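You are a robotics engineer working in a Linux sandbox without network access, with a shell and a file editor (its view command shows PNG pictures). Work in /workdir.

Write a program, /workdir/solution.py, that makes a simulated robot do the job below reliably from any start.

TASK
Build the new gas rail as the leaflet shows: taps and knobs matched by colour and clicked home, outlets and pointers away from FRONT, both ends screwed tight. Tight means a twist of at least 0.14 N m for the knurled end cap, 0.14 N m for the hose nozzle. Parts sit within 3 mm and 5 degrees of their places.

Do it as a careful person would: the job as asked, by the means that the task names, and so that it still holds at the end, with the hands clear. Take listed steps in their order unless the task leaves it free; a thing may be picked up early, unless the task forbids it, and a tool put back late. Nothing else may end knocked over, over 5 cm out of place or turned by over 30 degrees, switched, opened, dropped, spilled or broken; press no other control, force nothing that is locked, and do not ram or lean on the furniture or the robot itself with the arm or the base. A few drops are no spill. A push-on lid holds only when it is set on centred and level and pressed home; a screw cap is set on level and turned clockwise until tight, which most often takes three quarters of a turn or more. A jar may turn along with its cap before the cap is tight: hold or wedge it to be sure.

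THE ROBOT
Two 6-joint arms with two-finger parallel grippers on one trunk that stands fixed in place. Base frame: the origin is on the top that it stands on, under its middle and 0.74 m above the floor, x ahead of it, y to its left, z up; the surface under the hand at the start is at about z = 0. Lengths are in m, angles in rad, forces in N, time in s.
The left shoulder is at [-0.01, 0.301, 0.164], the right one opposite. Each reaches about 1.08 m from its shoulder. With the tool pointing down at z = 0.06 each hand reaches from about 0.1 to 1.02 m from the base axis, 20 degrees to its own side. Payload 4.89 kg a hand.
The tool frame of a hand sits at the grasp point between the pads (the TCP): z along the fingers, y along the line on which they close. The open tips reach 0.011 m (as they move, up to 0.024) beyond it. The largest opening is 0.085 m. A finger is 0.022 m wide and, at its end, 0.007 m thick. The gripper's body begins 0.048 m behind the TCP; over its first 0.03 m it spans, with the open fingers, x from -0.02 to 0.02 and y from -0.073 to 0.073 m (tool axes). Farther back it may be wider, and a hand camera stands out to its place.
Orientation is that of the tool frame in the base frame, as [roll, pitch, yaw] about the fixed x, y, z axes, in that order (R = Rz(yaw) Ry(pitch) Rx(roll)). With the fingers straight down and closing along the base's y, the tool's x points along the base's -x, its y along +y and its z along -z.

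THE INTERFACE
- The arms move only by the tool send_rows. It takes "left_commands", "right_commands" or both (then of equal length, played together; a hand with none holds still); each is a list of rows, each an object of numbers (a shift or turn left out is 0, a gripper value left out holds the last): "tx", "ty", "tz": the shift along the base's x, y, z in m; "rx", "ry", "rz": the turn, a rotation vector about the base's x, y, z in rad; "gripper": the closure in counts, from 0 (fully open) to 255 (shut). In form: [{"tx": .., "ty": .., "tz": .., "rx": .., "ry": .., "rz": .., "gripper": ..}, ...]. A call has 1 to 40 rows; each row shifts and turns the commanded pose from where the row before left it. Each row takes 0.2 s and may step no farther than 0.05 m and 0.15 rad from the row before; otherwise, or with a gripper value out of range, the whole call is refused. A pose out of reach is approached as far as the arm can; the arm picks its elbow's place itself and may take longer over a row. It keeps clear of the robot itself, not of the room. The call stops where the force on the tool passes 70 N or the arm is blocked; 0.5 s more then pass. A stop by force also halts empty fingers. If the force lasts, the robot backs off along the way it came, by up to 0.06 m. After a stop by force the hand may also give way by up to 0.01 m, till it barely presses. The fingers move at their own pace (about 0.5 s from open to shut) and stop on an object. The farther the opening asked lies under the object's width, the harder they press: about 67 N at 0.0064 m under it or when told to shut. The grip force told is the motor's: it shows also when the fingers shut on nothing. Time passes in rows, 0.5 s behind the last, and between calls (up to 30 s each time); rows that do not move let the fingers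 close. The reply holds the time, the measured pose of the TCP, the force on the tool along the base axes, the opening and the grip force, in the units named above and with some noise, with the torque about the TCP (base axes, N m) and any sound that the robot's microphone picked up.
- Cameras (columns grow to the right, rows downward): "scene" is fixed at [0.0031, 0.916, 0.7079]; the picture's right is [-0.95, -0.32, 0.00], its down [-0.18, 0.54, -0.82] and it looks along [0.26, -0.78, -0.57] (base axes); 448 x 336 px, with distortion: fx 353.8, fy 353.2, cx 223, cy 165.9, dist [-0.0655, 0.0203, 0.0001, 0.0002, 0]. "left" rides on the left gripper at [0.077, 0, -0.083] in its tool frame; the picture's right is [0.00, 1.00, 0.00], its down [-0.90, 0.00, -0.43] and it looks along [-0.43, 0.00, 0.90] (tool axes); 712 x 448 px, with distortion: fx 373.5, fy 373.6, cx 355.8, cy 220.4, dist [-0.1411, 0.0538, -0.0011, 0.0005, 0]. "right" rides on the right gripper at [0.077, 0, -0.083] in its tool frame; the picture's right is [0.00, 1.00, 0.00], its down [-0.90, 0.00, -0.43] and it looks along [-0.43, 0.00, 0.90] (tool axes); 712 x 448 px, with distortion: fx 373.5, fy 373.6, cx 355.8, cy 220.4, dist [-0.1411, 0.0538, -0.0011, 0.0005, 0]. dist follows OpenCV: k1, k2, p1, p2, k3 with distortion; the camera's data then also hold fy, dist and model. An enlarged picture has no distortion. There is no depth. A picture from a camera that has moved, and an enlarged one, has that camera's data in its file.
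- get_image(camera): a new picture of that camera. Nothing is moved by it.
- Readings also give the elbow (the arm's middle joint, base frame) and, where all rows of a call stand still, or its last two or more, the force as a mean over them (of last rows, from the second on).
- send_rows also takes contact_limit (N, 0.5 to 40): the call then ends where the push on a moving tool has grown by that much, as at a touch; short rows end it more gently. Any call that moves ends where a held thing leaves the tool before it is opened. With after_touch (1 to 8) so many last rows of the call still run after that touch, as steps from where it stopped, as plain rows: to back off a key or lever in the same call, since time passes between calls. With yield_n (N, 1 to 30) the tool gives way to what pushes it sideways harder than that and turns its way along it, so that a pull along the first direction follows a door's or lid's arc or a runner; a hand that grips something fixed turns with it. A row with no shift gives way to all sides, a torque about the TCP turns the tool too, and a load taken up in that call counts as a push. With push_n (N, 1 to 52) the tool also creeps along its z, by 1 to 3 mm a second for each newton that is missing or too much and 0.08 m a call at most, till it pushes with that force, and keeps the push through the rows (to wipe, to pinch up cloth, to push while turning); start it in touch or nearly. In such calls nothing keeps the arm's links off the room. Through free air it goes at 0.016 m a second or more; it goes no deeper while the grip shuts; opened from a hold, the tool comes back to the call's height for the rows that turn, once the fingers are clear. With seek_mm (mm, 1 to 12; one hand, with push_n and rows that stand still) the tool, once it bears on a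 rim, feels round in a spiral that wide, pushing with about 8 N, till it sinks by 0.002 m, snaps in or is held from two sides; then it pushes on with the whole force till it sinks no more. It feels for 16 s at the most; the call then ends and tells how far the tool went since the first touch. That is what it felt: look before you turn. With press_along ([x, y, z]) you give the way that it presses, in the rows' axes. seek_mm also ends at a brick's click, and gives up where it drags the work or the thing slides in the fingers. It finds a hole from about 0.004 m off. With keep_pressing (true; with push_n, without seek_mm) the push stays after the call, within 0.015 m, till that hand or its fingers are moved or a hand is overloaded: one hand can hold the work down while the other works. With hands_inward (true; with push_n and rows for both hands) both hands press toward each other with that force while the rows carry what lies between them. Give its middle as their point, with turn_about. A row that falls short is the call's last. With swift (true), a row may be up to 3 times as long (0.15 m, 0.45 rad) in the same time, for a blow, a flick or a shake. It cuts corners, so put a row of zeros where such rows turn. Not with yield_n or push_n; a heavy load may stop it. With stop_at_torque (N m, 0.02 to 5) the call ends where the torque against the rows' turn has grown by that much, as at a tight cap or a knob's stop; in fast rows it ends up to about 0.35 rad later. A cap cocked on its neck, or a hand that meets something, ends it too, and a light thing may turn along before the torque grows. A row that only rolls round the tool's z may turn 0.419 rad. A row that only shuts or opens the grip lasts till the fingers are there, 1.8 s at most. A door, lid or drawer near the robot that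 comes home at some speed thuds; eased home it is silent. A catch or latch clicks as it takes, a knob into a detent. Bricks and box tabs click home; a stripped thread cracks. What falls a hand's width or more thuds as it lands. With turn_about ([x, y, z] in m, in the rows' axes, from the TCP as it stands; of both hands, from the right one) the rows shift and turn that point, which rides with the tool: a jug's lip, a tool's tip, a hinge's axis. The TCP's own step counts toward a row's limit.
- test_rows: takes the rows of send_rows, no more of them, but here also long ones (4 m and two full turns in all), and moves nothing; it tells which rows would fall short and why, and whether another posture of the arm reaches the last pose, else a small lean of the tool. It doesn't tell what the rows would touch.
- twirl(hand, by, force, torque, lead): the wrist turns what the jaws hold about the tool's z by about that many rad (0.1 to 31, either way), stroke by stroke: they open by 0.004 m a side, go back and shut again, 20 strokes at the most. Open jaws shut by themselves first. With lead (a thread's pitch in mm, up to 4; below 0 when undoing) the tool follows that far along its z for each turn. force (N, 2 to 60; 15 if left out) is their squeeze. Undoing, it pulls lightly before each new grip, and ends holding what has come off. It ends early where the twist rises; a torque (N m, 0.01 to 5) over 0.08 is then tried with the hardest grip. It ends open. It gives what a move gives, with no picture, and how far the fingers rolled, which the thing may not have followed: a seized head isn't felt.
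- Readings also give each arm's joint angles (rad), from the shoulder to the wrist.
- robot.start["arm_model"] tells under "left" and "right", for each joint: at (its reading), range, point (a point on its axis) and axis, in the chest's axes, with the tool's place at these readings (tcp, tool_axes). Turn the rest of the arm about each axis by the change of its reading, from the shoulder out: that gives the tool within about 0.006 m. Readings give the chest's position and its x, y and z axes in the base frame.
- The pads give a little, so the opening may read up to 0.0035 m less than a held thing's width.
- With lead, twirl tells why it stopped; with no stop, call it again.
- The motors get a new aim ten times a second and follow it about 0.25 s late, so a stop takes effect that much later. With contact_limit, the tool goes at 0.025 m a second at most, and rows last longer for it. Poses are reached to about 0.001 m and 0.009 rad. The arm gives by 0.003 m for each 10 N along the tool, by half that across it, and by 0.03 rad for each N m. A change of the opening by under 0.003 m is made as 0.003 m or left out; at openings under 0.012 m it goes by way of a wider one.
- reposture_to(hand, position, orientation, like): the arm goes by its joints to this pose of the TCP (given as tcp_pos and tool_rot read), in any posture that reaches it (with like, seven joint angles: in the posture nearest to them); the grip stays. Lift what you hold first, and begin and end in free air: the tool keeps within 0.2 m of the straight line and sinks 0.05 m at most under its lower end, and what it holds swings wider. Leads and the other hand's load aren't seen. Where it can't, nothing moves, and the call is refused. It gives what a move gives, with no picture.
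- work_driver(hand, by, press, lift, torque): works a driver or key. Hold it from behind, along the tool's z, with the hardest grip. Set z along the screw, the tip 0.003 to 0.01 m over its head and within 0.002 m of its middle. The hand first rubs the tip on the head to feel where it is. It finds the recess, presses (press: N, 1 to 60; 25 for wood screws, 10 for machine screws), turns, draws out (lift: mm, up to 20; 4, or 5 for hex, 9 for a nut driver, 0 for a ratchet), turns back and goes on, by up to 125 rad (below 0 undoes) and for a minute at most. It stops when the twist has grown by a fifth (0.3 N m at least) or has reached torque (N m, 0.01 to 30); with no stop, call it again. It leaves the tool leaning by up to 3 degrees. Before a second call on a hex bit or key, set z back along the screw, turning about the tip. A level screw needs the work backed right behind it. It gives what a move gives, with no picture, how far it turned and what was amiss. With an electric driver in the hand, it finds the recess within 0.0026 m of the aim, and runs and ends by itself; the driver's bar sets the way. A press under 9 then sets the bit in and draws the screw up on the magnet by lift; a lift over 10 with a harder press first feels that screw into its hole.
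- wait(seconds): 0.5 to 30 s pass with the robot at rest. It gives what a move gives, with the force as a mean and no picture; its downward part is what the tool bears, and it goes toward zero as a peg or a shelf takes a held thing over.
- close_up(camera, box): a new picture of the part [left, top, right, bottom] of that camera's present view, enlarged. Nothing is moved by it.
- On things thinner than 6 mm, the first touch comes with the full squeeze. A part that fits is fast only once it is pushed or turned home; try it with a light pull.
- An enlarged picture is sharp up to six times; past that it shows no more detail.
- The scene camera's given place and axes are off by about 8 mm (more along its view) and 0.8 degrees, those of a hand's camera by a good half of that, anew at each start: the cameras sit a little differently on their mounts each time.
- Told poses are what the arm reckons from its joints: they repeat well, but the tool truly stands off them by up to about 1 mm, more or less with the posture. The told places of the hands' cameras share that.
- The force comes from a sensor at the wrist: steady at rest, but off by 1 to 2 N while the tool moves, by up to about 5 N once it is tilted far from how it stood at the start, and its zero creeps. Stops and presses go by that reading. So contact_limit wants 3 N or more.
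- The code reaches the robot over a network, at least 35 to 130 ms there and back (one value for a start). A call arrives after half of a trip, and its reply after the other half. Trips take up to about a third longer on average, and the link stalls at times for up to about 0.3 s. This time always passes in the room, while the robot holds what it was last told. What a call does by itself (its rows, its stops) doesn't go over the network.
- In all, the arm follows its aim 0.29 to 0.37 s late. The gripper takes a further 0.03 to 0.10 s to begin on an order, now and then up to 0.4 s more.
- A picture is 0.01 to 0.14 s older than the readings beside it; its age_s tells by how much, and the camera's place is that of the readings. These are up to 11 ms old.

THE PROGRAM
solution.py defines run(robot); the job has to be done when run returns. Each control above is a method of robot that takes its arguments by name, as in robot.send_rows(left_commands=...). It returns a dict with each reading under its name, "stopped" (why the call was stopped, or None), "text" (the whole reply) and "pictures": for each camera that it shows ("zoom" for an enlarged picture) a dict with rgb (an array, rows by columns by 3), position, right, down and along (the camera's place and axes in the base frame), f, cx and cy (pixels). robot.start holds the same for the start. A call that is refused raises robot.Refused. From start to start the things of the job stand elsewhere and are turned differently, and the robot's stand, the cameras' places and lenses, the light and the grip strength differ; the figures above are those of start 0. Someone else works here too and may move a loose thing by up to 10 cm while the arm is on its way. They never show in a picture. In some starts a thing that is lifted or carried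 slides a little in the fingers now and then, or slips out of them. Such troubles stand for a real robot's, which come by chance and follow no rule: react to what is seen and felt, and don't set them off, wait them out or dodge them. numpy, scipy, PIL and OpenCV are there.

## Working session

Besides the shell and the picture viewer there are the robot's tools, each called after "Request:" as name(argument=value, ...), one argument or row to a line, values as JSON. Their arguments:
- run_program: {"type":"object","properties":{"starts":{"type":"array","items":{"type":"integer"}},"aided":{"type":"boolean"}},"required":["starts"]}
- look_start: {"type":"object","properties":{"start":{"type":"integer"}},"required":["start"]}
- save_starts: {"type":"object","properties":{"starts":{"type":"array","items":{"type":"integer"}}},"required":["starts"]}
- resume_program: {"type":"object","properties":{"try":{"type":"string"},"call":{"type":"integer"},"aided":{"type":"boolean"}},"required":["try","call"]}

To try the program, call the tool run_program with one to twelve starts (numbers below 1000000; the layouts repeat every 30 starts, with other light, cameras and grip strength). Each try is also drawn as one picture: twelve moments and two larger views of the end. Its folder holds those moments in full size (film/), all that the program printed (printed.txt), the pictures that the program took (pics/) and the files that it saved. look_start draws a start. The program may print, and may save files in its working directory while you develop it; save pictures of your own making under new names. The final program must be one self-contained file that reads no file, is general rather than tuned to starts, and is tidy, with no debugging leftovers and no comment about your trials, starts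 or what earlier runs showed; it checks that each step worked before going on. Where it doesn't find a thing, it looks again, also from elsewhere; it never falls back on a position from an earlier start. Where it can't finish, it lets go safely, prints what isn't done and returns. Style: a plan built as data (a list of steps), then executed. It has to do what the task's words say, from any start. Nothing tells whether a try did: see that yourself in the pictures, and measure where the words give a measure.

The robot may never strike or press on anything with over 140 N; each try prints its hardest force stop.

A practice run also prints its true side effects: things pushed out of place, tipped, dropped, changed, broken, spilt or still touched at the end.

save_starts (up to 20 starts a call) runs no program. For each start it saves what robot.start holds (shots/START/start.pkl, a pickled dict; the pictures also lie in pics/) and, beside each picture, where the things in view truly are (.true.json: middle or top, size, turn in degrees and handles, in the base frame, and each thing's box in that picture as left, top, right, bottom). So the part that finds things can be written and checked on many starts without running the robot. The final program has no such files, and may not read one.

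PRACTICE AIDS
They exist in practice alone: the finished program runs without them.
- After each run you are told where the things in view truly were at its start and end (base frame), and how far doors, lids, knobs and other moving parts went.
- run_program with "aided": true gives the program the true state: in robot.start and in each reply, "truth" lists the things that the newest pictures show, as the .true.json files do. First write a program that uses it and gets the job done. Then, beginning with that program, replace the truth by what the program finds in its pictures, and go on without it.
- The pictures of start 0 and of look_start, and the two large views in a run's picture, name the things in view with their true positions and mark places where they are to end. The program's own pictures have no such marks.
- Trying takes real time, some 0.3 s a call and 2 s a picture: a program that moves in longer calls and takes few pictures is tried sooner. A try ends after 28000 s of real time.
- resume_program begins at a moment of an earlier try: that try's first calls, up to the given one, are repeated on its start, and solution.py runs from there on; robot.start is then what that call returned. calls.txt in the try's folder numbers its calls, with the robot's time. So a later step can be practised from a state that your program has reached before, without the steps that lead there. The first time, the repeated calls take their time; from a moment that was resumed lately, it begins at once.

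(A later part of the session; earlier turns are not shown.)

```bash
cd /workdir; for r in runs/03[012]_*; do cmp -s $r/solution.py solution.py || echo DIFFERS $r; done; ls -d runs/03[012]_* | wc -l; cat runs/03[012]_*/printed.txt | sed -E 's/the (hose nozzle|end cap|ignition switch|(blue|green|white) (tap|knob))/PART/' | sort | uniq -c; grep -l slipped runs/03[012]_*/printed.txt | wc -l; grep -n -i -E "open\(|pickle|truth|debug|trial|imwrite|imread|todo|start [0-9]" solution.py; grep -n "print(\|^import\|^from" solution.py; python -c "
import cv2; im=cv2.imread('runs/032_start142/film.png'); cv2.imwrite('v/h.png',im[600:])"
```

```text
30
      1 Setback: PART is not where it was seen
     12 Setback: PART slipped out of the fingers
      8 Setback: the fingers did not close on PART
     30 The gas rail is built.
6
2:from dataclasses import dataclass
3:from functools import cached_property, partial
4:from itertools import product, tee
5:from operator import attrgetter, itemgetter
7:import cv2
8:import numpy as np
9:from numpy.linalg import inv, norm
10:from scipy.ndimage import binary_fill_holes
11:from scipy.optimize import least_squares
12:from scipy.spatial import ConvexHull
13:from scipy.spatial.transform import Rotation
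1744:        print(f'Setback: {setback}')
1762:    print('Not done: ' + '; '.join(step.title for step in left_to_do) if left_to_do else 'The gas rail is built.')
```

View /workdir/v/h.png

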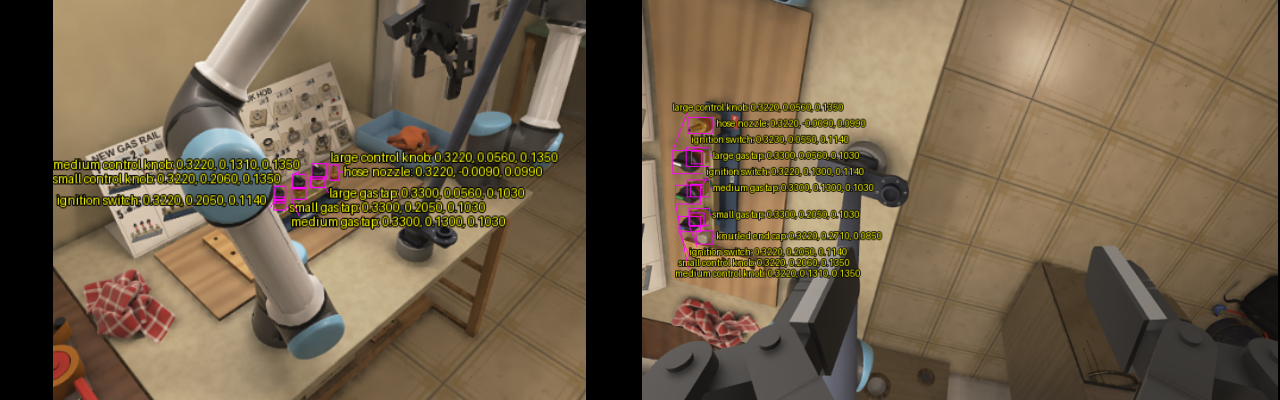

